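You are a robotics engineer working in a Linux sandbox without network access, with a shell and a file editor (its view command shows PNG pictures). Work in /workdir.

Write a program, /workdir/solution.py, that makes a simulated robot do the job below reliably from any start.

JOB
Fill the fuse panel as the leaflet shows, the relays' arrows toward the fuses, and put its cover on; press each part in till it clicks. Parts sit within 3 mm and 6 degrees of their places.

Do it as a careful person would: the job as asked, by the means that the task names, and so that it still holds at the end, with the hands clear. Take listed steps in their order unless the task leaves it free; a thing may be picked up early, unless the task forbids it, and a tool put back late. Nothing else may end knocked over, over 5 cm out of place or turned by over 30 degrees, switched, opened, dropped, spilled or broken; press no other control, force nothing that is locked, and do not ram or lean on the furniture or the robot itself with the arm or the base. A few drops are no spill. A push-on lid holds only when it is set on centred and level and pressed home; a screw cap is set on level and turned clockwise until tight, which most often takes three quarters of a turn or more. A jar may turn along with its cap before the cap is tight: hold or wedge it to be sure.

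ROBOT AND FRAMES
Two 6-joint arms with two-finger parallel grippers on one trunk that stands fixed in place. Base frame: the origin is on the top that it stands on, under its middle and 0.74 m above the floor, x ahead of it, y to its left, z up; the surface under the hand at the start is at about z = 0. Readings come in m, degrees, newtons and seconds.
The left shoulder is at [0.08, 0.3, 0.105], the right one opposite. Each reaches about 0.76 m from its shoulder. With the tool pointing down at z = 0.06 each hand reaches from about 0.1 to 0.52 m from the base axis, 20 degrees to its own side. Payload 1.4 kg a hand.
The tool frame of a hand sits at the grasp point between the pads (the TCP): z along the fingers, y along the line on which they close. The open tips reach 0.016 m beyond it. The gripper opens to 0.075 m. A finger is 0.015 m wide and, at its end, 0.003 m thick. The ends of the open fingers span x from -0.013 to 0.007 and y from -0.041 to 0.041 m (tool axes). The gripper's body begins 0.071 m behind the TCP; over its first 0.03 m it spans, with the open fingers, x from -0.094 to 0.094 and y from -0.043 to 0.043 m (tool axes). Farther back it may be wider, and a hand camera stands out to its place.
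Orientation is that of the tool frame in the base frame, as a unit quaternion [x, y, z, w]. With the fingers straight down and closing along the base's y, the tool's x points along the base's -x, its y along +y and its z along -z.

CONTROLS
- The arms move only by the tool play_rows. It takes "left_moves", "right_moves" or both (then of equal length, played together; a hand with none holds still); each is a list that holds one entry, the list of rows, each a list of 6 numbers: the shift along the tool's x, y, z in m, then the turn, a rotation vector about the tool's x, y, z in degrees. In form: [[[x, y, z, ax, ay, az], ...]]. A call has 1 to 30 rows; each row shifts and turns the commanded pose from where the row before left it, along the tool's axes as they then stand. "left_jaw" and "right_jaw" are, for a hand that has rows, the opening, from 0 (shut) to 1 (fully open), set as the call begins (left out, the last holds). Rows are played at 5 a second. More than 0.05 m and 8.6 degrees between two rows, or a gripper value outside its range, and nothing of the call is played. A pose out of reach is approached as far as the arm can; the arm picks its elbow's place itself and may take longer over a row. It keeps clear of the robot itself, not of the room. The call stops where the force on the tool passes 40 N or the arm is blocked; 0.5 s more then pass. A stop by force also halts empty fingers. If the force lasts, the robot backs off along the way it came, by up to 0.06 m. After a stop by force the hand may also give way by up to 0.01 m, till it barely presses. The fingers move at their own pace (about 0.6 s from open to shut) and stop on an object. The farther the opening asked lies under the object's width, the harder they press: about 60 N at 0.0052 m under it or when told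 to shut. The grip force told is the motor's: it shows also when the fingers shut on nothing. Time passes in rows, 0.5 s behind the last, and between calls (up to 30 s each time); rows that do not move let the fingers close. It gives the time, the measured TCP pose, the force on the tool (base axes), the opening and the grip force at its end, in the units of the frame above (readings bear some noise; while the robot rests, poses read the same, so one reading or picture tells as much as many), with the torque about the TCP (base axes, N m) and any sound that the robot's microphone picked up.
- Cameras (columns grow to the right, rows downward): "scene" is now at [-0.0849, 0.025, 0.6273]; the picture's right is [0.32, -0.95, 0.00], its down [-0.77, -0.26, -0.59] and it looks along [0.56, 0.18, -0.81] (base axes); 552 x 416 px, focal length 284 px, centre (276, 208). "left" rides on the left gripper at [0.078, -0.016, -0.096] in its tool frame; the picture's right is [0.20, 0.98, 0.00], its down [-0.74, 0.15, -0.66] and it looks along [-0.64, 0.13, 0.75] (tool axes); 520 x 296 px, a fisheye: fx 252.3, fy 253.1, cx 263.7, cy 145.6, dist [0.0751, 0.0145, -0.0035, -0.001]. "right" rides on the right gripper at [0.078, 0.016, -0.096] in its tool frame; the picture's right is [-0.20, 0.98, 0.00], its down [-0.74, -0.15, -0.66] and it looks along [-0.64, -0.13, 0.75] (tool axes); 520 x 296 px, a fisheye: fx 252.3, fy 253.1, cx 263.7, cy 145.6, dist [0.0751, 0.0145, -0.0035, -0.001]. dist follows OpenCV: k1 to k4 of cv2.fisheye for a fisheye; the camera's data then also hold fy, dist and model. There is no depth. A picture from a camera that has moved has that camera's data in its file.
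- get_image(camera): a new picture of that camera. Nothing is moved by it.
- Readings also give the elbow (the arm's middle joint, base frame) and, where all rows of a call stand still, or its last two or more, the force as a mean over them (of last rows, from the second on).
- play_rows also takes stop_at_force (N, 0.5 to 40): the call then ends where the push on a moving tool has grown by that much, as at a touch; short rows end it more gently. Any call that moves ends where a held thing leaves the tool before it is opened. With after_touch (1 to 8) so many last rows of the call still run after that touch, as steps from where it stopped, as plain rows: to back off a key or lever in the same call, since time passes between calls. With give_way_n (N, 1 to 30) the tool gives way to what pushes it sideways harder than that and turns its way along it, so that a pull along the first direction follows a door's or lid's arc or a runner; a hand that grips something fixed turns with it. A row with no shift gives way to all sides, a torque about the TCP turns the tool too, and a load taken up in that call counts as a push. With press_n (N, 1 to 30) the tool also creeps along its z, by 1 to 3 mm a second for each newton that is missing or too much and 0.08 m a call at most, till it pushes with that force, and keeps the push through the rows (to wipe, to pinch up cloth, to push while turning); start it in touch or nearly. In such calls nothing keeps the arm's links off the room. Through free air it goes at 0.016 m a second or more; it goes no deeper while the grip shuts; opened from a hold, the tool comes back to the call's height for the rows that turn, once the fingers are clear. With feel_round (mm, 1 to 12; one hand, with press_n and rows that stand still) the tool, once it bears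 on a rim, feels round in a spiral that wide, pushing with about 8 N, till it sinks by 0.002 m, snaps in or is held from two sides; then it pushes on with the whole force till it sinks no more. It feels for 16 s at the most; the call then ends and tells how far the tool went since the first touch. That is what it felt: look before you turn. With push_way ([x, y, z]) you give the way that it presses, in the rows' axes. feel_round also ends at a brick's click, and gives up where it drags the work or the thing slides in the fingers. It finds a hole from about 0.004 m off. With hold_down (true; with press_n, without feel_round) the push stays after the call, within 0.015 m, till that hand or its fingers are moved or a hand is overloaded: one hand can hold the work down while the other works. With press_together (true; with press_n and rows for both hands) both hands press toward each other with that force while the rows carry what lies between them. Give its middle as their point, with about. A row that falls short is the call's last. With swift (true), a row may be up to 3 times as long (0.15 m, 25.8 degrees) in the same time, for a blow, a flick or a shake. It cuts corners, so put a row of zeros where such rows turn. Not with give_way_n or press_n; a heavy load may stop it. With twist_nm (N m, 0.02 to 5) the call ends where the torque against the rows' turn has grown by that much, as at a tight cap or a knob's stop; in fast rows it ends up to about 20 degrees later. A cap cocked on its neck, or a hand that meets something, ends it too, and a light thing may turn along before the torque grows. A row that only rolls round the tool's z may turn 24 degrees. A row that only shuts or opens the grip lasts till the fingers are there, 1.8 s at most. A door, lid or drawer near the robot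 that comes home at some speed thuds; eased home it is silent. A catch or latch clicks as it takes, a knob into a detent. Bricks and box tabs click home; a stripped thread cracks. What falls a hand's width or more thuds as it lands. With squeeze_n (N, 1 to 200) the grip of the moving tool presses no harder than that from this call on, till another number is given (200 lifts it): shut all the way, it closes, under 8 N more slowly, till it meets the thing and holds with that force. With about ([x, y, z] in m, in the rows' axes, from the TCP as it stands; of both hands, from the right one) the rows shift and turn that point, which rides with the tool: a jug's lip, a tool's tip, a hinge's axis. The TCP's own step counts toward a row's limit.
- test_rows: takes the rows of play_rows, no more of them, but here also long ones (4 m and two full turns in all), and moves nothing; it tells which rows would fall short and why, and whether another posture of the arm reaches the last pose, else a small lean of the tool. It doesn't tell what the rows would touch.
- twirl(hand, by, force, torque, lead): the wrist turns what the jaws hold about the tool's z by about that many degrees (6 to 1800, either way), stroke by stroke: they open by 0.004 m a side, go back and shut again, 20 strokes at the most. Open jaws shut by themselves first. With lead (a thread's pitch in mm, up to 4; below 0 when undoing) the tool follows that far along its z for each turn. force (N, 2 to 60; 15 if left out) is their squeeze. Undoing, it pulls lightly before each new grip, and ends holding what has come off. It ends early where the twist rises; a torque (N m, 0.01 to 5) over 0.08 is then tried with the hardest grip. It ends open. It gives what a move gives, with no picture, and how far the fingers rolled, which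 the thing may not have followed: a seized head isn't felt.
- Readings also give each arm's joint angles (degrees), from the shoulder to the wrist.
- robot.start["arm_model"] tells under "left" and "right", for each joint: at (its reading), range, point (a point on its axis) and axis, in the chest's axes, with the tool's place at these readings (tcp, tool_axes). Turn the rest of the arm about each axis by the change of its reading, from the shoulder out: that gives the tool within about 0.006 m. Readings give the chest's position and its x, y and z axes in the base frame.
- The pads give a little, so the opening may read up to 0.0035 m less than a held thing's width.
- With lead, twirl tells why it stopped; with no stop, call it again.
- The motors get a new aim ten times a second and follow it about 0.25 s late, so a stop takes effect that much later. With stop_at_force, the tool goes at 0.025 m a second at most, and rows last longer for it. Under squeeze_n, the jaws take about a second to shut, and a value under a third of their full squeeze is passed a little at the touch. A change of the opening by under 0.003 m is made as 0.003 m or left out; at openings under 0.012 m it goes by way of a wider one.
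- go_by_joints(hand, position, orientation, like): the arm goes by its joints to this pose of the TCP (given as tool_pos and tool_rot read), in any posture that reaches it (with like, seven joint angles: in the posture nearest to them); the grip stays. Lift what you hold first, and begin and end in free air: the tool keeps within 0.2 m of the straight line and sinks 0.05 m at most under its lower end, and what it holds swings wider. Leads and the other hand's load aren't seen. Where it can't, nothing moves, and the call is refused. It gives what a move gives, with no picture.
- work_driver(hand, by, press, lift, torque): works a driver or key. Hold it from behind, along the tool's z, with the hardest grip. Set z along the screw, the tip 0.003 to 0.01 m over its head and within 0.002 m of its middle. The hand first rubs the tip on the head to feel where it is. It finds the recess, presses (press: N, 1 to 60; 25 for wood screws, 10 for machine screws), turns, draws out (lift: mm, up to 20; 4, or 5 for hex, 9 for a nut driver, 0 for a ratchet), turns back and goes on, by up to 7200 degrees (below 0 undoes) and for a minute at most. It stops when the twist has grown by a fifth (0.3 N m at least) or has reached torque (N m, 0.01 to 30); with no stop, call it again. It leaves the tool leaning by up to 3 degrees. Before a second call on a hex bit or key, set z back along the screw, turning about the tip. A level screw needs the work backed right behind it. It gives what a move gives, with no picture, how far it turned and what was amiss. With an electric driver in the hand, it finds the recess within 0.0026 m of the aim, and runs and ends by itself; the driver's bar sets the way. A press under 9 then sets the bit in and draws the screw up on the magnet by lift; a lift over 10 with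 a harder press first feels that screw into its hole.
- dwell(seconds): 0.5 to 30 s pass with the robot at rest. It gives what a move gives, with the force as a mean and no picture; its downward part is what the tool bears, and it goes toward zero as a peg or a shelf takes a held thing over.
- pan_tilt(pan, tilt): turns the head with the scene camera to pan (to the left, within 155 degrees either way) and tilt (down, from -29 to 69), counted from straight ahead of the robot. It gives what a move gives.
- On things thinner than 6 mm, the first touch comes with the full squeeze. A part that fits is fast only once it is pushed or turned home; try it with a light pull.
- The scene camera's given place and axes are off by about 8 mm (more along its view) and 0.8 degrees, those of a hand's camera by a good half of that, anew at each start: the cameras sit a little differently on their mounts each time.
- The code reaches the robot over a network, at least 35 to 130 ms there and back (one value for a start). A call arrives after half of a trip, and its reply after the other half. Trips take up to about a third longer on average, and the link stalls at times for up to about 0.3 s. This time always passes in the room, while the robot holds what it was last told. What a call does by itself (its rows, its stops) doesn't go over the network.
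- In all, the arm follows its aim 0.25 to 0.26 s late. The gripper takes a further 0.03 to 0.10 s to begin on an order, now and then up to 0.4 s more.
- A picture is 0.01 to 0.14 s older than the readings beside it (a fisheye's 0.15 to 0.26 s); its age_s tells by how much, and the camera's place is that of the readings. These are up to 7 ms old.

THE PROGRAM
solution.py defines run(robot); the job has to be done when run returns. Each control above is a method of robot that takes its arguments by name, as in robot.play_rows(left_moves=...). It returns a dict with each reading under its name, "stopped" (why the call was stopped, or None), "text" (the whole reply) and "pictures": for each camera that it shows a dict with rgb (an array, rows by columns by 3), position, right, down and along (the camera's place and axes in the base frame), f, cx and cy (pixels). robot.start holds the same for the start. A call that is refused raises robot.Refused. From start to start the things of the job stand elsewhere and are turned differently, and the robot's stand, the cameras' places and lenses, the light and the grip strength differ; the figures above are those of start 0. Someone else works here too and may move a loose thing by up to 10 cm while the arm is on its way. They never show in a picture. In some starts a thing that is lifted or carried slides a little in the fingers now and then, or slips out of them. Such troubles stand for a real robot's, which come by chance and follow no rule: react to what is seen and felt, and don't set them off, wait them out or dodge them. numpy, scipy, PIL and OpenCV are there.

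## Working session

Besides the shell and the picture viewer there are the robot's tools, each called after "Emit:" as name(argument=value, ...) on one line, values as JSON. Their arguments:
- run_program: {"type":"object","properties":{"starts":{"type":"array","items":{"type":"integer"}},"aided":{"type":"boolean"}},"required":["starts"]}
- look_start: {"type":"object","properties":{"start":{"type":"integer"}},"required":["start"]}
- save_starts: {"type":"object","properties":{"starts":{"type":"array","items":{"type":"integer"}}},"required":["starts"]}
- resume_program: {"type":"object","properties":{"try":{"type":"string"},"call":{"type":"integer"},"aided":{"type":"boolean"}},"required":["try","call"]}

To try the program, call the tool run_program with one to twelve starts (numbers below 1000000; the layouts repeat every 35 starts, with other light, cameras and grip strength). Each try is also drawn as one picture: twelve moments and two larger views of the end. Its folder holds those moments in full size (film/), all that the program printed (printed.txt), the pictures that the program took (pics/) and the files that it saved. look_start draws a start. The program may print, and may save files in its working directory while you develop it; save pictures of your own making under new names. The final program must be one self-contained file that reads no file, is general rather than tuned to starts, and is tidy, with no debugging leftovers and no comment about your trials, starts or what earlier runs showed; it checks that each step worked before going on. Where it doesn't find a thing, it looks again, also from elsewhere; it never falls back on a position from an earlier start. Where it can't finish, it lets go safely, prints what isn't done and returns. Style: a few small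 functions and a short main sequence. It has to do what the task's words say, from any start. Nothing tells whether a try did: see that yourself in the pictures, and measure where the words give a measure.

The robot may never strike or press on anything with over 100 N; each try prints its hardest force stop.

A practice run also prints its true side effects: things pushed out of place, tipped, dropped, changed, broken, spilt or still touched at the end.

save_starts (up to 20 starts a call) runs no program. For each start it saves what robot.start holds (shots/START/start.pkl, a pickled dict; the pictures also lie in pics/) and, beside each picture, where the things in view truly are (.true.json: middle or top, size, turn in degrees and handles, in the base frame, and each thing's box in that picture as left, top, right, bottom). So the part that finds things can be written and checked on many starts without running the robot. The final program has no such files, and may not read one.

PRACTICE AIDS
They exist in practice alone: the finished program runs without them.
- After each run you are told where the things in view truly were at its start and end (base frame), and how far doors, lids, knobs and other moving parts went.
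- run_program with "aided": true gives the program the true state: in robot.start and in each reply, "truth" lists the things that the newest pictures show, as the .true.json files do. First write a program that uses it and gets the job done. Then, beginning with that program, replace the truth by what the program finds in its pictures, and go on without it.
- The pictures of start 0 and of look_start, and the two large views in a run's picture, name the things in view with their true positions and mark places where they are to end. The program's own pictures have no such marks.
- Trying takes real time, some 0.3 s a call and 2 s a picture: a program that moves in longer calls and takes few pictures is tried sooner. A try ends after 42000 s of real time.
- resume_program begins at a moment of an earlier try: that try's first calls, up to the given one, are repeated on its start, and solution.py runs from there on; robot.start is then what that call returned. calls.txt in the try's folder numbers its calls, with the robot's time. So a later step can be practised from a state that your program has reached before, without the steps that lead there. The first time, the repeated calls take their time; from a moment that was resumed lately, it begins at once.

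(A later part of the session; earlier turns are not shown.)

```bash
cd /workdir && cat src/60_survey.py src/70_holds.py
```

```text
# ---------------------------------------------------------------- finding things

CELL = 2.5 * MM
CELLS = grid(np.arange(-48, 312) * CELL, np.arange(-310, 311) * CELL, [0]).reshape(360, 621, 3)


def overlay(evidence, points, names):
    """Maps of the table: for each name the mean over the views that show a point, and last their weight."""
    sums = np.zeros((len(names) + 1,) + points.shape[:-1], np.float32)
    for one in evidence:
        rough = one.view.shows(one.view.pixels(points[::8, ::8]), -20) & (norm(points[::8, ::8] - one.eye) < 0.45)
        if rough.any():
            area = tuple(slice(max(8 * index.min() - 8, 0), 8 * index.max() + 8) for index in np.nonzero(rough))
            pixels, seen = one.in_sight(points[area])
            weight = seen * (0.04 * (one.eye[2] - points[area][..., 2]).clip(0) / norm(one.eye - points[area]) ** 3) ** 2
            sums[(slice(None),) + area] += [weight * one.read(name, pixels) for name in names] + [weight]
    return [*(sums[:-1] / (sums[-1] + 1e-5)), sums[-1]]


def match_outline(chart, half, region, yaws):
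    """Where in a region of a map a rectangle stands out most from its surroundings; gives its frame and how clearly."""
    offsets, cells = grid(*[np.arange(-48, 49) * 2 * CELL] * 2, [0]), CELLS[::2, ::2]
    allowed, best = region.distance(cells) < 0.05, (np.eye(4), -1)
    for yaw in yaws:
        away = Box(spin(Z, yaw), np.append(half[:2], 1)).distance(offsets).reshape(97, 97)
        inside, ring = (away < 0) & (away > -0.04), (away > 0) & (away < 0.02)
        scores = allowed * cv2.filter2D(np.float32(chart[::2, ::2]), -1, inside / inside.sum() - ring / ring.sum())
        if scores.max() > best[1]:
            best = (pose(cells.reshape(-1, 3)[scores.argmax()], turn(Z, yaw)), scores.max())
    return best


def nearest_views(evidence, point, count):
    """The views that show a point best."""
    around = point + grid(*[(-0.02, 0, 0.02)] * 2, [0])[None]
    worth = [one.in_sight(around)[1].mean() ** 3 * (one.eye - point)[2] / norm(one.eye - point) ** 3 for one in evidence]
    return [evidence[i] for i in np.argsort(worth)[::-1][:count] if worth[i] > 0]


def footprint(box):
    """Which cells of the map lie under a box."""
    mask = np.zeros(CELLS.shape[:2], np.uint8)
    corners = (box.corners() - CELLS[0, 0])[:, 1::-1] / CELL
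    return cv2.fillConvexPoly(mask, cv2.convexHull(np.int32(corners * 16)), 1, shift=4) > 0


def plain_chart(evidence, level, known):
    """A map of what is neither bare table nor coloured nor one of the known boxes."""
    plain, weight = overlay(evidence, CELLS + level * Z, ['plain'])
    return np.where(weight > 1e-3, plain, 0.5) * ~np.any([footprint(Box(box.frame, box.half + 8 * MM)) for box in known], 0)


def find_block(evidence, chart, kind, region, yaws):
    """A tray or the cover, lying on the table somewhere in a region."""
    frame, clear = match_outline(chart, SHAPES[kind].half, region, yaws)
    thing = Thing(kind, frame @ pose(SHAPES[kind].length * Z) @ HEAD_UP)
    for spread in (8, 3):
        thing.frame = refine(nearest_views(evidence, thing.middle, 6), thing, thing.frame, (spread, spread, 0, 0, 0, spread / 2))[0]
    return thing if clear > 0.3 else None


def find_furniture(room, evidence):
    """Boxes around the leaflet and the trays."""
    chart = plain_chart(evidence, 0, room.fixed()) * (place(inv(room.panel), CELLS)[..., 0] > 0.15)
    foot, clear = match_outline(chart, np.array([0.04, 0.19]), Box.spanning((200, 300), (-50, 300), (-40, -40)).at(room.panel), np.arange(-20, 21, 2) * DEG)
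    foot = foot @ pose(-0.04 * X)
    boxes = [Box.spanning((0, 300), (-205, 205), (0, 60)).at(foot), Box.spanning((0, 80), (-205, 205), (0, 290)).at(foot @ spin(Y, 27 * DEG))]
    chart = plain_chart(evidence, 10 * MM, room.fixed())
    for kind, x, y in (('fuse tray', -10, 290), ('relay tray', -80, -305)):
        tray = find_block(evidence, chart, kind, Box.spanning((x, x), (y, y), (-40, -40)).at(room.panel), np.arange(-12, 13, 4) * DEG)
        boxes += tray.boxes if tray else []
    return boxes


def find_cover(room, evidence, region):
    return find_block(evidence, plain_chart(evidence, 15 * MM, room.fixed()), 'cover', region, np.arange(-90, 90, 4) * DEG)


def find_table(room, evidence):
    """Which cells of the map lie on the table and within reach."""
    bare, weight = overlay(evidence, CELLS, ['bare'])
    bare = cv2.morphologyEx(np.uint8((bare > 0.7) & (weight > 1e-3)), cv2.MORPH_OPEN, np.ones((15, 15)))
    near = Box.spanning((-250, 200), (-450, 450), (0, 1)).at(room.panel)
    _, patches = cv2.connectedComponents(bare | footprint(near))
    ours = patches == patches[footprint(near)][0]
    hull = cv2.fillConvexPoly(np.zeros_like(bare), cv2.convexHull(cv2.findNonZero(np.uint8(ours))), 1) > 0
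    return hull & np.any([norm(CELLS - arm.base) < 0.64 for arm in room.arms], 0)


def fit_part(evidence, kind, spot, level):
    """The part at rest on a level that best explains one view around a spot."""
    thing, shape = Thing(kind, None), SHAPES[kind]
    # On a side, on the next side, on its head, and upright.
    rests = [(spin(Y, 90 * DEG), shape.half[0]), (spin(X, 90 * DEG), shape.half[1]), (np.eye(4), shape.half[2]),
             (HEAD_UP, shape.half[2] if level else shape.length - shape.half[2])]
    trials, fits = grid(*[np.arange(-7, 8, 3.5) * MM] * 2, np.arange(24) * 15 * DEG), []
    for rest, height in rests:
        middle = (level + height) * Z + evidence.view.on_level(evidence.view.pixels(spot), level + height) * [1, 1, 0]
        frames = pose(middle + trials * [1, 1, 0], turn(Z, trials[:, 2])) @ rest @ inv(shape.boxes[0].frame)
        scores = agreement([evidence], thing, frames).reshape(-1, 24)
        fits += [(scores[:, yaw].max(), frames[24 * scores[:, yaw].argmax() + yaw]) for yaw in range(24)
                 if scores[:, yaw].max() >= scores[:, [yaw - 1, (yaw + 1) % 24]].max()]
    fits = [refine([evidence], thing, frame, (2.5, 2.5, 0, 0, 0, 6), rounds=6, count=60) for _, frame in sorted(fits, key=lambda f: -f[0])[:8]]
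    thing.frame, thing.score = max(fits, key=lambda f: f[1])
    thing.likeness = likeness([evidence], thing)
    if shape is RELAY:
        thing.kind = relay_kind(evidence, thing)
    return thing


def fit_leaning(evidence, thing):
    """Let a part take any attitude, if that explains several views much better than a rest does."""
    random, body = np.random.default_rng(0), inv(thing.shape.boxes[0].frame)
    middle = thing.middle
    trials = pose(middle + random.normal(0, 4 * MM, (6000, 3)), Rotation.random(6000, random_state=0).as_matrix()) @ body
    scores = np.concatenate([agreement(evidence, thing, frames) for frames in np.split(trials, 6)])
    fits = [refine(evidence, thing, frame, (3, 3, 3, 12, 12, 12), rounds=8) for frame in [thing.frame, *trials[np.argsort(-scores)[:9]]]]
    frame, score = refine(evidence, thing, max(fits, key=lambda f: f[1])[0], (2, 2, 2, 5, 5, 5))
    resting, least = refine(evidence, thing, thing.frame, (2, 2, 1, 0, 0, 4))
    thing.frame = frame if score > least + 0.15 * abs(least) else resting


def relay_kind(evidence, thing):
    """Grey or white, by how light a relay's upper face is against the table around it."""
    spots, outward = thing.shape.faces
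    upper = place(thing.frame, spots)[np.argsort(-outward @ thing.frame[2, :3])[:4]]
    angles = np.arange(24) * 15 * DEG
    pixels, seen = evidence.in_sight((thing.middle * [1, 1, 0] + 0.045 * turn(Z, angles) @ X)[None])
    bare = seen * evidence.read('bare', pixels) > 0.5
    table = np.median(evidence.read('light', pixels)[bare]) if bare.sum() > 3 else 0.45
    return 'white' if np.median(evidence.read('light', evidence.view.pixels(upper[None]))) > 1.12 * table else 'grey'


def family(kind):
    return 'grey' if kind == 'white' else kind


def find_parts(room, evidence, area=True):
    """Add to the room the missing parts that the views show in an area of the map."""
    levels = np.zeros(CELLS.shape[:2])
    for box in room.fixed():
        levels = np.maximum(levels, footprint(box) * (box.frame[2, 3] + box.half[2]))
    offsets = norm(grid(*[np.arange(-12, 13) * CELL] * 2)).reshape(25, 25)
    disc, ring = (np.float32(mask / mask.sum()) for mask in (offsets < 9 * MM, (offsets > 24 * MM) & (offsets < 30 * MM)))
    *charts, weight = overlay(evidence, CELLS + (levels + 8 * MM)[..., None] * Z, list(TONES))
    charts = dict(zip(TONES, charts), grey=overlay(evidence, CELLS + (levels + 22 * MM)[..., None] * Z, ['pale'])[0])
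    free = room.table & area & (cv2.dilate(levels, np.ones((9, 9))) < 0.05) & (weight > 1e-3)
    for kind, chart in charts.items():
        count = sum(family(socket.kind) == kind for socket in SOCKETS) - sum(family(thing.kind) == kind for thing in room.things())
        scores, fits = free * cv2.filter2D(np.float32(chart), -1, disc - ring), []
        for box in [thing.boxes[0] for thing in room.things()] + [PANEL_BOXES[2].at(room.panel)] * (kind == 'grey'):
            scores *= ~footprint(Box(box.frame, box.half + 5 * MM))
        while scores.max() > 0.2 and sum(thing.likeness > 0.95 for thing in fits) < count > (len(fits) - 3) / 2:
            cell = np.unravel_index(scores.argmax(), scores.shape)
            blob = (norm(CELLS - CELLS[cell]) < 17 * MM) * chart
            spot = (blob[..., None] * CELLS).sum((0, 1)) / blob.sum() + (levels[cell] + (22 if kind == 'grey' else 8) * MM) * Z
            tries = []
            for view in nearest_views(evidence, spot, 3):
                if not any(thing.likeness > 0.95 for thing in tries):
                    tries.append(fit_part(view, kind, spot, levels[cell]))
            if tries:
                fits.append(max(tries, key=lambda thing: thing.score))
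                fits[-1].score *= scores[cell] / (1 + room.setbacks_at(spot))
                scores *= ~footprint(Box(fits[-1].boxes[0].frame, fits[-1].shape.half + 6 * MM))
            scores *= norm(CELLS - CELLS[cell]) > 14 * MM
        room.loose += [thing for thing in sorted(fits, key=lambda thing: -thing.score) if thing.likeness > 0.62][:count]


def inspect(room, thing):
    """Look closely at a part and its neighbours. Gives the part as it is seen now, or None if it is not there."""
    spot, thorough = thing.middle, room.setbacks_at(thing.middle) > 0
    arm = min(room.arms, key=lambda one: norm(one.base - spot))
    room.park(room.other(arm))
    for farthest in (0.2, 0.35):
        choices = room.viewpoints(arm, spot, (0.14, farthest), 5000)[:500]
        choices = choices[room.gap(arm, choices, 0) > 0.025]
        if len(choices) > 5:
            break
    else:
        raise Trouble('there is no view of a part')
    sharp = room.sharpness(arm, choices, spot + grid(*[(-0.018, 0, 0.018)] * 2, [0.008]), 0)
    worth = 4 * (sharp > 0).mean(1) + sharp.max(1) - 0.1 * norm(choices - arm.q)
    bearings, evidence = unit((arm.tool_at(choices) @ arm.eye)[:, :3, 3] - spot), []
    for _ in range(8):
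        pick = worth.argmax()
        reached = room.reach(arm, choices[pick], 0, 0.02)
        worth -= 2 * ramp(bearings @ bearings[pick], 0.8 if reached else 0.97, 1)
        if not reached:
            continue
        view = room.look(arm)
        if thorough:
            sight_panel(view, room.panel, False)
        evidence.append(Evidence(view, room.fixed() + [box for other in room.things() if norm(other.middle - spot) > 0.06 for box in other.boxes]))
        shown = [other for other in room.loose if other.kind != 'cover' and (other is thing or norm(other.middle - spot) < 0.06 and nearest_views(evidence, other.middle, 1))]
        room.loose = [other for other in room.loose if other not in shown]
        find_parts(room, evidence, norm(CELLS - spot) < 0.07)
        room.loose += [other for other in shown if norm(other.middle - spot) > 0.02 and other is not thing
                       and not any(norm(new.middle - other.middle) < 0.02 for new in room.loose)]
        near = [other for other in room.loose if family(other.kind) == family(thing.kind) and norm((other.middle - spot)[:2]) < 0.025]
        thing = min(near, key=lambda other: norm(other.middle - spot), default=thing)
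        if len(evidence) == 3 or near and not thorough and thing.likeness > (0.8 if thing.shape is RELAY else 1):
            break
    if thing not in room.loose:
        return None
    if len(evidence) > 1:
        fit_leaning(evidence, thing)
    return thing


def search(room, kind, spot=None):
    """Sweep the table for a missing part, first around the spot where it may have got to."""
    spots = CELLS[::10, ::10][room.table[::10, ::10]] + 0.01 * Z
    spots = spots[gap_to(room.fixed(), spots[:, None]) > 0]
    areas = [norm((spots - spot)[:, :2]) < 0.15] if spot is not None else []
    for area in areas + [spots[:, 1] > -0.01, spots[:, 1] < 0.01]:
        arm = min(room.arms, key=lambda one: norm(one.base - spots[area].mean(0)))
        views = sweep(room, arm, spots[area])
        find_parts(room, [Evidence(view, room.boxes()) for view in views])
        if any(family(thing.kind) == family(kind) for thing in room.loose):
            return


# ---------------------------------------------------------------- how to hold a part

# Tool axes, in a part's frame, for fingers that close along its x, y or z.
ACROSS = np.array([spin(Z, 90 * DEG), np.eye(4), spin(X, 90 * DEG)])
POCKET_DEPTH = 6 * MM
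APPROACH = 40 * MM


@dataclass(eq=False)
class Hold:
    """The tool's pose in a thing's frame, with the thing's width between the pads and the opening to come with."""
    frame: np.ndarray
    width: float
    opening: float
    cost: float = 0
    socket: Socket = None


def behind(tool, distance):
    return tool @ pose(np.multiply.outer(distance, -Z))


def closing_axis(hold_frame):
    return np.abs(hold_frame[:3, 1]).argmax()


def seats(room, socket):
    """The frames that a part may have when it is home in its socket."""
    shape = SHAPES[socket.kind]
    height = shape.length if shape is COVER else 2 * shape.half[2] - POCKET_DEPTH
    yaws = {RELAY: [0], FUSE: [-90, 90], COVER: [0, 180]}[shape]
    return [room.panel @ pose(socket.mouth + height * Z) @ HEAD_UP @ spin(Z, yaw * DEG) for yaw in yaws]


def way_in(room, arm, socket, hold, graze=1 * MM):
    """The seat that the arm reaches best with this hold, and how much room its joints have on the way down."""
    options = []
    for seat in seats(room, socket):
        q, spare = arm.solve(pose(np.outer([0, 20 * MM, 42 * MM], Z)) @ seat @ hold.frame)
        clear = spare.min() > 0 and room.gap(arm, q, hold.width + 7 * MM, alone=True, loaded=False).min() > -graze
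        options.append((seat, spare.min() if clear else -1))
    return max(options, key=lambda option: option[1])


def head_holds(room, arm, row, kind):
    """The holds from the head with which the arm can set a part into an open socket of a row, the best first."""
    half, holds = SHAPES[kind].half, []
    sockets = [socket for socket in row if socket.kind == kind and socket not in room.seated]
    for socket, axis, flip, lean in itertools.product(sockets, (0, 1), (0, np.pi), (0, -10, 10, -20, 20, -30, 30)):
        frame = pose((9 - abs(lean) / 15) * MM * Z) @ ACROSS[axis] @ spin(Y, lean * DEG) @ spin(Z, flip) @ pose(-TIP * Z)
        hold = Hold(frame, 2 * half[axis], 2 * half[axis] + 16 * MM, socket=socket)
        spare = way_in(room, arm, socket, hold)[1]
        if spare > 4 * DEG:
            hold.cost = (lean / 22) ** 2 + ramp(spare, 14 * DEG, 4 * DEG)
            holds.append(hold)
    return sorted(holds, key=lambda hold: hold.cost)


def passes(shape, giver, holds):
    """Those of the holds that a second hand can take while a first one, at this pose in the part's frame, has it."""
    axis, tried = closing_axis(giver), set()
    boxes = [box.at(giver) for extra in (0, 16 * MM) for box in hand_boxes(2 * shape.half[axis] + extra)]
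    for hold in holds:
        if closing_axis(hold.frame) + axis == 1 and hold.frame.tobytes() not in tried:
            tried.add(hold.frame.tobytes())
            points = np.concatenate([hand_points(hold.width), hand_points(hold.opening)])
            if gap_to(boxes, place(behind(hold.frame, np.array([0, 0.015, 0.03])), points)).min() > 2.5 * MM:
                yield hold


def side_holds(thing, rich):
    """Holds that come at a resting part from above; the rich choice also has askew and off-centre ones."""
    shape, holds = thing.shape, []
    rolls, slides = ((0, -6, 6, -14, 14), (0, -6, 6)) if rich else ([0], [0])
    options = grid(np.arange(24) * 15, (0, 180), rolls, slides, (0.67, 0.35, 0, -0.4), (16, 7))
    lean, flip, roll, slide, share, slack = (options * [DEG, DEG, DEG, MM, 1, MM]).T
    for axis in range(3):
        width, aim = (shape.length, shape.length / 2) if axis == 2 else (2 * shape.half[axis], 1.2 * shape.half[2])
        axes = ACROSS[axis] @ spin(Y, lean) @ spin(Z, flip)
        extent = (shape.half / (np.abs(axes[:, :3, 2]) + 1e-9)).min(-1)
        frames = pose(aim * Z) @ axes @ pose(np.outer(slide, X) + np.outer(share * extent, Z)) @ spin(X, roll) @ pose(-TIP * Z)
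        tools = thing.frame @ frames
        lowest = place(tools, [TIP * Z])[:, 0, 2] - 6 * MM * np.abs(tools[:, 2, 0]) - (width + slack) / 2 * np.abs(tools[:, 2, 1])
        tilt, overlap = np.arccos(np.clip(-tools[:, 2, 2], -1, 1)), extent * (1 + share) - np.abs(np.sin(roll)) * width / 2
        # A finger may get wedged between a relay's blades.
        costs = ((tilt / (30 * DEG)) ** 2 + np.abs(roll) / (8 * DEG) + np.abs(slide) / (6 * MM) + 0.8 * (slack < 10 * MM)
                 + 4 * ramp(overlap, 8 * MM, 2 * MM) ** 2 + np.abs(overlap - 17 * MM) / 0.05 + (axis == 2) * (6 if shape is RELAY else 1))
        fitting = (tilt < 50 * DEG) & (lowest > 0.9 * MM) & (overlap > 2 * MM)
        holds += [Hold(frames[i], width, width + slack[i], costs[i]) for i in np.flatnonzero(fitting)]
    return holds


def rate_holds(room, thing, holds):
    """The arms and holds with which a thing can be reached, with costs that grow where it is tight, the best first."""
    rated = []
    for arm, opening in itertools.product(room.arms, {hold.opening for hold in holds}):
        some = [hold for hold in holds if hold.opening == opening]
        tools = thing.frame @ np.array([hold.frame for hold in some])
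        q, spare = arm.solve(behind(tools[:, None], np.array([0, 0.4, 1]) * APPROACH))
        spare = spare.min(1)
        for stage in range(3):
            alive = spare > 2 * DEG
            gaps = np.full(len(some), 1.) if stage == 0 else gaps
            gaps[alive] = np.minimum(gaps[alive], room.gap(arm, q[alive, stage], opening, thing, alone=True))
            spare[gaps < -1 * MM] = 0
        costs = 8 * ramp(gaps, 6 * MM, -1 * MM) ** 2 + 2 * ramp(spare, 12 * DEG, 2 * DEG) ** 2
        rated += [(some[i].cost + costs[i], arm, some[i]) for i in np.flatnonzero(spare > 2 * DEG)]
    return sorted(rated, key=lambda option: option[0])


def plan_pick(room, thing, takers):
    """Arms and holds for picking a part, the best first. One that allows a handover is worth some trouble."""
    rolls, setbacks = [spin(Z, k * 90 * DEG) for k in range(4 if thing.shape is RELAY else 1)], room.setbacks_at(thing.middle)
    rated = rate_holds(room, thing, side_holds(thing, False))
    if setbacks or not rated or rated[0][0] > 2.5:
        rated = rate_holds(room, thing, side_holds(thing, True))
    costs = np.array([cost for cost, _, _ in rated]) + 3.5
    for i, (cost, arm, hold) in enumerate(rated[:150]):
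        if cost < costs.min() + 0.7:
            onward = [next(passes(thing.shape, roll @ hold.frame, takers[room.other(arm)]), None) for roll in rolls]
            costs[i] = cost + np.mean([min(one.cost, 3) if one else 3.5 for one in onward])
    return [rated[i][1:] for i in np.argsort(costs + room.random.uniform(0, min(setbacks, 2), len(costs)))]


def plan_meeting(room, giver, hold):
    """Postures of the giver in which the other arm can take the part with this hold, the best first."""
    taker, count = room.other(giver), 30000
    parts = pose(room.random.uniform((0.1, -0.13, 0.07), (0.32, 0.13, 0.19), (count, 3)), Rotation.random(count, room.random).as_matrix())
    spare = np.full(count, 25 * DEG)
    for arm, frame, distance in [(giver, inv(giver.load.frame), 0), (taker, hold.frame, 0), (giver, inv(giver.load.frame), 0.05), (taker, hold.frame, 0.05)]:
        spare = np.minimum(spare, arm.solve(parts @ behind(frame, distance))[1])
        parts, spare = parts[spare > 8 * DEG], spare[spare > 8 * DEG]
    spots = parts[:, :3, 3]
    worth = 2 * spare - 3 * spots[:, 2] + 6 * np.minimum(PANEL_BOXES[0].at(room.panel).distance(spots * [1, 1, 0]).clip(0), 0.06)
    parts = parts[np.argsort(-worth)[:150]]
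    mine, theirs = giver.solve(parts @ inv(giver.load.frame))[0], taker.solve(parts @ hold.frame)[0]
    gaps = np.min([room.gap(giver, mine, 0.04, alone=True), room.gap(taker, theirs, 0.04, alone=True),
                   room.gap(taker, taker.solve(parts @ behind(hold.frame, 0.05))[0], 0.04, alone=True),
                   ball_gap(arm_balls(giver.chain(mine)), BALL_RADII, arm_balls(taker.chain(theirs)), BALL_RADII)], 0)
    return mine[gaps > 0.025]


def plan_lay(room, arm, giver):
    """Tool poses that lay the held part on free table where the giver can pick it from above, the best first."""
    load, count = arm.load, 4000
    sides = load.frame[:3, :2 if load.shape is RELAY else 1].T
    side = max([*sides, *-sides], key=lambda axis: axis[2] - 0.3 * abs(axis[1]))
    down = turn(unit(np.cross(Z, side) + 1e-9 * Y), min(np.arccos(np.clip(side[2], -1, 1)), 38 * DEG)) @ Z
    attitude = pose(axes=Rotation.align_vectors([-Z], [down])[0].as_matrix())
    lowest = place(attitude, np.concatenate([hand_points(arm.opening + 12 * MM)] + [box.corners() for box in load.boxes]))[:, 2].min()
    spots = room.random.uniform((0.08, -0.4, 1.5 * MM - lowest), (0.45, 0.4, 1.5 * MM - lowest), (count, 3))
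    tools = pose(spots, turn(Z, room.random.uniform(-np.pi, np.pi, count))) @ attitude
    parts = tools @ load.frame
    middles = place(parts, [load.shape.half * Z]) * [1, 1, 0] + 5 * MM * Z
    facing = heading(parts[:, :3, 2] - 0.3 * tools[:, :3, 2])
    picks = pose(middles[:, 0] + 0.03 * Z, turn(Z, facing)) @ HEAD_UP
    q, spare = arm.solve(behind(tools[:, None], np.array([0, APPROACH])))
    spare = np.minimum(spare.min(1), giver.solve(picks)[1])
    space = np.min([box.distance(middles[:, 0]) for box in room.boxes()], 0)
    worth = np.minimum(spare, 20 * DEG) / (20 * DEG) + np.minimum(space, 0.065) / 0.02 - 2 * np.abs(spots[:, 1] - 0.1 * giver.side)
    worth += ramp(POLE[0].distance(middles[:, 0]), 0.06, 0.15)
    best = np.argsort(-np.where((spare > 4 * DEG) & (space > 0.03), worth, -9))[:60]
    gaps = np.minimum(*(room.gap(arm, q[best, stage], arm.opening + 12 * MM, alone=True) for stage in (0, 1)))
    return tools[best[(gaps > 4 * MM) & (spare[best] > 4 * DEG) & (space[best] > 0.03)]]
```

```bash
cd /workdir && cat src/80_job.py
```

```text
# ---------------------------------------------------------------- handling parts

def arrive(room, arm, tool, opening=None, hover=None):
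    """Go to a pose from which the tool can move straight on to the given one; tell whether there was a way."""
    hover = behind(tool, APPROACH) if hover is None else hover
    with contextlib.suppress(OutOfReach):
        onward = arm.line(tool, start=hover)
        if any(room.reach(arm, arm.solve(hover)[0], opening, wanted * MM, onward) for wanted in (25, 10)):
            arm.anchor()
            return True
    return False


def squared(load):
    """The frame of a held thing once the pads have centred it and turned it square to them."""
    axis = closing_axis(inv(load.frame))
    middle = (load.shape.length / 2 if axis == 2 else 0.012) * Z
    normal = load.frame[:3, axis]
    axes = Rotation.align_vectors([np.sign(normal[1]) * Y], [normal])[0].as_matrix() @ load.frame[:3, :3]
    return pose(place(load.frame, [middle])[0] * [1, 0, 1], axes) @ pose(-middle)


def clasp(arm, thing, hold):
    """Shut the fingers on a thing, and check by their opening that they have it."""
    arm.grip(0)
    if not -5 * MM < arm.opening - hold.width < 3 * MM and (closing_axis(hold.frame) < 2 or arm.opening < 15 * MM):
        arm.grip(hold.opening)
        raise Trouble(f'the {arm.name} hand missed the {thing.kind} part')
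    arm.load, arm.width = Thing(thing.kind, inv(arm.tool) @ thing.frame), arm.opening
    arm.load.frame = squared(arm.load)


def release(arm, slack):
    arm.load = None
    arm.grip(arm.opening + slack)


def check_load(arm):
    if arm.opening < 0.6 * arm.width:
        raise Trouble(f'the {arm.load.kind} part slipped from the {arm.name} hand')


def come_at(room, thing, plans):
    """Bring a hand before a thing, by the first of the plans that there is a way for; gives that plan."""
    failed = []
    for arm, hold in plans:
        if len(failed) < 24 and not any(arm is one and angle_between(hold.frame, frame) < 12 * DEG for one, frame in failed):
            room.park(room.other(arm))
            if arrive(room, arm, thing.frame @ hold.frame, hold.opening):
                return arm, hold
            failed.append((arm, hold.frame))
    raise Trouble(f'no hand can get at the {thing.kind} part')


def pick(room, thing, plans):
    """Take a thing from where it rests; gives the arm that has it."""
    arm, hold = come_at(room, thing, plans)
    evidence = [room.observe(arm, thing)]
    thing.frame = locate(evidence, thing, (3.5, 3.5, 1.2, 0, 0, 4))
    log('pre', thing.kind, arm.name, closing_axis(hold.frame), 'tilt', int(np.arccos(-(thing.frame @ hold.frame)[2, 2].clip(-1, 1)) / DEG), 'open', hold.opening * 1000, 'q', round(likeness(evidence, thing), 2), 'cost', hold.cost); shot('pre', evidence[0], thing)  #DEV
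    if likeness(evidence, thing) < 0.5:
        raise Trouble(f'the {thing.kind} part is not where it was')
    tool = thing.frame @ hold.frame
    arm.settle(behind(tool, min(2 * thing.shape.half[0], 0.026) + 4 * MM))
    # A flat fuse is safest to take with the fingertips brushing the table.
    arm.move(pose(-(thing.shape is FUSE) * min(1.5 + room.setbacks_at(thing.middle), 4) * MM * Z) @ tool, 4 * MM)
    log('down', (arm.tool - tool)[:3, 3] * 1000)  #DEV
    if arm.tool[2, 3] - tool[2, 3] > 5 * MM or norm(arm.tool[:3, 3] - tool[:3, 3]) > 9 * MM:
        raise Trouble(f'the {arm.name} hand met something on its way to the {thing.kind} part')
    clasp(arm, thing, hold)
    room.loose.remove(thing)
    arm.back_off(APPROACH * unit(Z - tool[:3, 2]))
    check_load(arm)
    return arm


def set_down(room, arm, tool):
    """Lower the held thing to the table, let go and draw back."""
    arm.move(tool, 5 * MM)
    check_load(arm)
    room.loose.append(Thing(arm.load.kind, arm.tool @ arm.load.frame))
    room.lost = room.loose[-1].middle
    log('laid', room.loose[-1].middle * 1000)  #DEV
    release(arm, 14 * MM)
    arm.back_off(-APPROACH * tool[:3, 2])


def lay_down(room, arm, giver):
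    """Lay the held part flat on free table."""
    room.park(room.other(arm))
    for tool in plan_lay(room, arm, giver)[:6]:
        if arrive(room, arm, tool):
            return set_down(room, arm, tool)
    raise Trouble('there is no free place to lay a part down')


def read_head(evidence, thing):
    """Turn a relay's frame to its arrow, and tell its kind by whether its print is lighter or darker than its head."""
    view, frames = evidence.view, thing.frame @ spin(Z, np.arange(4) * 90 * DEG)
    heads = np.log(5 + np.array([view.flatten(view.rgb, frame, (11 * MM, 11 * MM), 0.5 * MM) for frame in frames]).clip(0))
    redness = (heads[..., 0] - heads[..., 1])[:, 29:38, 18:27].mean((1, 2))
    log('head', redness - np.median(redness)) if redness.max() - np.median(redness) < 0.25 else 0  #DEV
    if redness.max() - np.median(redness) < 0.1:
        return False
    thing.frame, bands = frames[redness.argmax()], heads[redness.argmax(), :, 4:-4, 1].mean(1)
    contrast = bands[8:15].mean() - (bands[:3].mean() + bands[20:23].mean()) / 2
    log('print', contrast, thing.kind)  #DEV
    thing.kind = 'grey' if contrast > 0 else 'white'
    return True


def sight_part(room, arm, thing, shift, pivot):
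    """Correct a part's pose by a hand's camera. It may be off by shifts (mm) and turns (degrees): along and about
    the line on which the fingers close, across the line of sight, and along the line of sight."""
    evidence = Evidence(room.look(arm))
    closing = arm.tool[:3, 1]
    across = unit(np.cross(closing, thing.middle - evidence.eye))
    thing.frame = locate([evidence], thing, np.r_[shift, pivot], np.c_[closing, across, np.cross(closing, across)])
    thing.likeness = likeness([evidence], thing)
    shot('part', evidence, thing)  #DEV
    return evidence


def sight_load(room, arm):
    """Measure anew how a thing sits in the hand."""
    check_load(arm)
    thing = Thing(arm.load.kind, arm.tool @ arm.load.frame)
    sight_part(room, arm, thing, (0.4, 3, 0.6), (0.9, 0.4, 0.4))
    log('load', untwist(inv(arm.load.frame) @ inv(arm.tool) @ thing.frame) / np.repeat([MM, DEG], 3), round(thing.likeness, 2))  #DEV
    arm.load.frame = inv(arm.tool) @ thing.frame


def offer(room, giver, holds):
    """Bring the held part to where the other hand can take it with one of these holds; gives that hold, or None."""
    room.park(room.other(giver))
    for hold in itertools.islice(passes(giver.load.shape, inv(squared(giver.load)), holds), 8):
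        if any(room.reach(giver, q) for q in plan_meeting(room, giver, hold)[:4]):
            return hold
    return None


def hand_over(room, giver, row):
    """Let the other hand take the held part by its head. Gives the socket that it can be set into then, or None."""
    taker = room.other(giver)
    for _ in range(4):
        hold = offer(room, giver, head_holds(room, taker, row, giver.load.kind))
        if hold is None:
            log('no offer', giver.load.frame[2, :3])  #DEV
            return None
        sight_load(room, giver)
        expected = giver.tool @ giver.load.frame
        thing = Thing(giver.load.kind, expected)
        if not arrive(room, taker, thing.frame @ hold.frame, hold.opening):
            continue
        evidence = sight_part(room, taker, thing, (6, 6, 4), (0.6, 2, 1.2))
        seen = thing.frame
        log('offered', untwist(inv(expected) @ thing.frame) / np.repeat([MM, DEG], 3), round(thing.likeness, 2), 'lean', int(np.arccos(hold.frame[2, 2].clip(-1, 1)) / DEG), thing.middle * 1000)  #DEV
        if thing.likeness < 0.68 or thing.shape is RELAY and not read_head(evidence, thing):
            continue
        # The arms never agree exactly about a place, so only the arrow's side is news to the giver.
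        giver.load = Thing(thing.kind, giver.load.frame @ inv(seen) @ thing.frame)
        at_hand = [one for one in head_holds(room, taker, row, thing.kind) if angle_between(taker.tool, thing.frame @ one.frame) < 25 * DEG]
        hold = next(passes(thing.shape, inv(squared(giver.load)), at_hand), None)
        if hold:
            break
    else:
        return None
    taker.settle(behind(thing.frame @ hold.frame, 15 * MM))
    sight_part(room, taker, thing, (1.5, 1.5, 1), (0.5, 1.5, 1))
    taker.move(thing.frame @ hold.frame, 4 * MM)
    clasp(taker, thing, hold)
    release(giver, 16 * MM)
    giver.back_off(-0.05 * giver.tool[:3, 2])
    room.park(giver)
    return hold.socket


def seen_offset(room, arm, view):
    """The correction that takes poses at the panel to where this arm, as it stands, has to reckon them."""
    tool, eye, offset = arm.tool, view.frame, np.eye(4)
    corners = place(room.panel @ pose(LABELS), grid((-4, 4), (-10, 10), [0]) * MM) - eye[:3, 3]
    screens = view.screens + [box for thing in room.things() for box in thing.boxes]
    screens += [box.at(tool) for box in arm.load.boxes[arm.load.shape is COVER:]] if arm.load else []
    clear = np.all([entry(box, eye[:3, 3], corners).min(-1) > 1 for box in screens], 0)
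    for reach, least in ((8 * MM, 0.66), (2 * MM, 0.75)):
        found, spots = read_labels(view, offset @ room.panel, reach, least)
        if not clear[found].any():
            break
        points, spots = place(room.panel, LABELS[found[clear[found]]]), spots[clear[found]]

        def misses(steps):
            errors = view.pixels(place(tool @ twist(steps) @ inv(tool), points)) - spots
            return np.concatenate([errors.reshape(len(steps), -1) / 0.4, steps / np.repeat([3 * MM, 0.6 * DEG], 3)], 1)

        step = fit(misses, np.zeros(6), np.full(6, 1e-5), 10)
        offset = tool @ twist(step) @ inv(tool)
        log('labels', found[clear[found]], 'rms', np.sqrt((misses(step[None])[0, :-6] ** 2).mean()).round(2) * 0.4, step / np.repeat([MM, DEG], 3)) if reach < 3 * MM else 0  #DEV
    return offset


def seen_miss(room, arm, seat):
    """How far the end of the held thing is from its seat, in the seat's axes, and the arm's offset."""
    offset, end = seen_offset(room, arm, room.look(arm)), pose(arm.load.shape.length * Z)
    return (inv(offset @ seat @ end) @ arm.tool @ arm.load.frame @ end)[:3, 3], offset


def along_row(shape):
    """The axes of a part that lie along its row of sockets and across it."""
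    return (X, Y) if shape is FUSE else (Y, X)


def gauge(room, arm, seat):
    """Touch the panel beside the pocket with the blades, to learn how far the held part is from the camera. Gives the arm's offset."""
    shape, grip = arm.load.shape, inv(arm.load.frame)
    top, tip = 2 * shape.half[2] - shape.length - POCKET_DEPTH, place(arm.load.frame, [shape.length * Z])[0]
    asides = np.outer([13] if shape is RELAY else [10.5, -10.5], X) * MM
    aside = asides[room.gap(arm, arm.solve(seat @ pose(asides + top * Z) @ grip)[0], loaded=False).argmax()]
    arm.move(seat @ pose(aside + (top - 8 * MM) * Z) @ grip, 5 * MM)
    arm.lean(seat @ pose(aside + np.outer(top + np.array([-5, -2, 1, 3, 4, 4]) * MM, Z)) @ grip, tip, np.outer([0, 0, 1, 2, 3, 3], -Z))
    miss, offset = seen_miss(room, arm, seat)
    ray = unit(tip - arm.eye[:3, 3])
    shift = np.clip((top - miss[2]) / (ray @ arm.load.frame[:3, 2]), -8 * MM, 8 * MM)
    log('gauge', miss * 1000, 'shift', shift * 1000)  #DEV
    arm.load.frame = pose(shift * ray) @ arm.load.frame
    return offset


def engage(room, arm, seat):
    """Rub the blades lightly over the pocket's floor till they drop into their slits. Gives the tool pose for the seat, or None."""
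    offset = gauge(room, arm, seat)
    shape, grip = arm.load.shape, inv(arm.load.frame)
    floor, tip = 2 * shape.half[2] - shape.length, place(arm.load.frame, [shape.length * Z])[0]
    (along, across), phase = along_row(shape), np.linspace(-0.2, 1.12, 30)
    stroke, drift = np.sin(np.outer((4, 2), np.pi * phase.clip(0, 1)))
    shifts = (np.outer(2.5 * stroke, along) + np.outer(1.2 * drift, across) + np.outer(np.interp(phase, (-0.2, 0), (-7, 1.5)), Z)) * MM
    forces = np.outer(3 * stroke, along) + np.outer(np.interp(phase, (-0.08, 0, 1, 1.05), (0, 2.5, 2.5, 7)), Z)
    for aside in np.array([0, 2, -2, 0.7]) * MM:
        spot = seat @ pose(aside * across + floor * Z)
        above = offset @ spot @ pose(-13 * MM * Z) @ grip
        arm.follow(np.r_[arm.line(pose((above - arm.tool)[2, 3] * Z) @ arm.tool, 4 * MM), arm.solve(np.array([above] * 2))[0]])
        arm.anchor()
        offset = seen_miss(room, arm, seat)[1]
        arm.settle(offset @ spot @ pose(-9 * MM * Z) @ grip)
        arm.lean(offset @ spot @ pose(shifts) @ grip, tip, forces @ seat[:3, :3].T)
        miss = seen_miss(room, arm, seat)[0]
        log('rub', aside * 1000, miss * 1000)  #DEV
        if miss[2] > floor + 3 * MM:
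            return offset @ seat @ pose(miss * [0.7, 0.7, 0]) @ grip
    return None


def press(arm, home, point, forces):
    """Push a point of the tool straight down, harder and harder, until it clicks; then ease off."""
    rocking = 1.5 * turn(Z, np.arange(8) * 60 * DEG) @ X * (np.arange(8) < 6)[:, None]
    for before, force in zip((6,) + forces, forces):
        clicked = arm.lean(home, point, rocking - np.outer(np.interp(range(8), (0, 3), (before, force)), Z))
        if clicked:
            break
    log('pressed', clicked, force, 'F', arm.reply[arm.name + '_wrist_force'][2], arm.robot.t)  #DEV
    arm.lean(home, point, np.outer((force / 2, 0, 0), -Z))
    arm.anchor()
    return clicked


def insert(room, arm, socket):
    """Set the held part into its socket and press it till it clicks; tell whether it is home."""
    hold = Hold(inv(arm.load.frame), arm.opening, arm.opening)
    seat, spare = way_in(room, arm, socket, hold, 2.5 * MM)
    if spare < 0 or not arrive(room, arm, seat @ hold.frame, hover=pose(42 * MM * Z) @ seat @ hold.frame):
        log('no way in', spare)  #DEV
        return False
    for _ in range(2):
        sight_load(room, arm)
        home = engage(room, arm, seat)
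        if home is not None and press(arm, home, place(arm.load.frame, [arm.load.shape.length * Z])[0], (12, 18, 23, 27, 31, 35)):
            log('home', seen_miss(room, arm, seat)[0] * 1000)  #DEV
            room.seated[socket] = Thing(socket.kind, seat)
            release(arm, 9 * MM)
            arm.back_off(0.035 * Z)
            return True
        log('stuck', seen_miss(room, arm, seat)[0] * 1000)  #DEV
        arm.move(pose(42 * MM * Z) @ seat @ inv(arm.load.frame), 6 * MM)
        arm.anchor()
    return False


def recover(room):
    """After a mishap: draw the hands back, lay down what they still hold, and forget what they have lost."""
    for arm in room.arms:
        if arm.load:
            arm.grip(0)
            if arm.opening < 4 * MM:
                room.lost, arm.load = arm.tool[:3, 3], None
        if room.gap(arm, arm.q[None])[0] < 15 * MM:
            arm.back_off(-APPROACH * arm.tool[:3, 2])
    for arm in room.arms:
        if arm.load and arm.load.shape is COVER:
            shift_cover(room, arm)
        elif arm.load:
            lay_down(room, arm, arm)


def fill(room, row):
    """One try at bringing a part to a socket of a row. It may end with the part laid down where it is easier to take."""
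    kinds = [socket.kind for socket in row if socket not in room.seated]
    parts = [thing for thing in room.loose if family(thing.kind) in map(family, kinds)]
    if not parts:
        return search(room, kinds[0], room.lost)
    thing = min(parts, key=lambda one: room.setbacks_at(one.middle) + norm(one.middle - room.lost))
    room.lost = thing.middle
    thing = inspect(room, thing)
    log('inspected', thing and (thing.kind, thing.middle * 1000, thing.frame[2, :3], round(float(thing.likeness), 2)), room.robot.t)  #DEV
    if thing is None:
        raise Trouble('a part is not where it was')
    thing.kind = thing.kind if thing.kind in kinds else kinds[0]
    takers = {arm: head_holds(room, arm, row, thing.kind) for arm in room.arms}
    giver = pick(room, thing, plan_pick(room, thing, takers))
    socket = hand_over(room, giver, row)
    arm = room.other(giver) if socket else giver
    if not (socket and insert(room, arm, socket)):
        setter = max(room.arms, key=lambda one: sum(np.exp(-hold.cost) for hold in head_holds(room, one, row, arm.load.kind)))
        lay_down(room, arm, room.other(setter))
```

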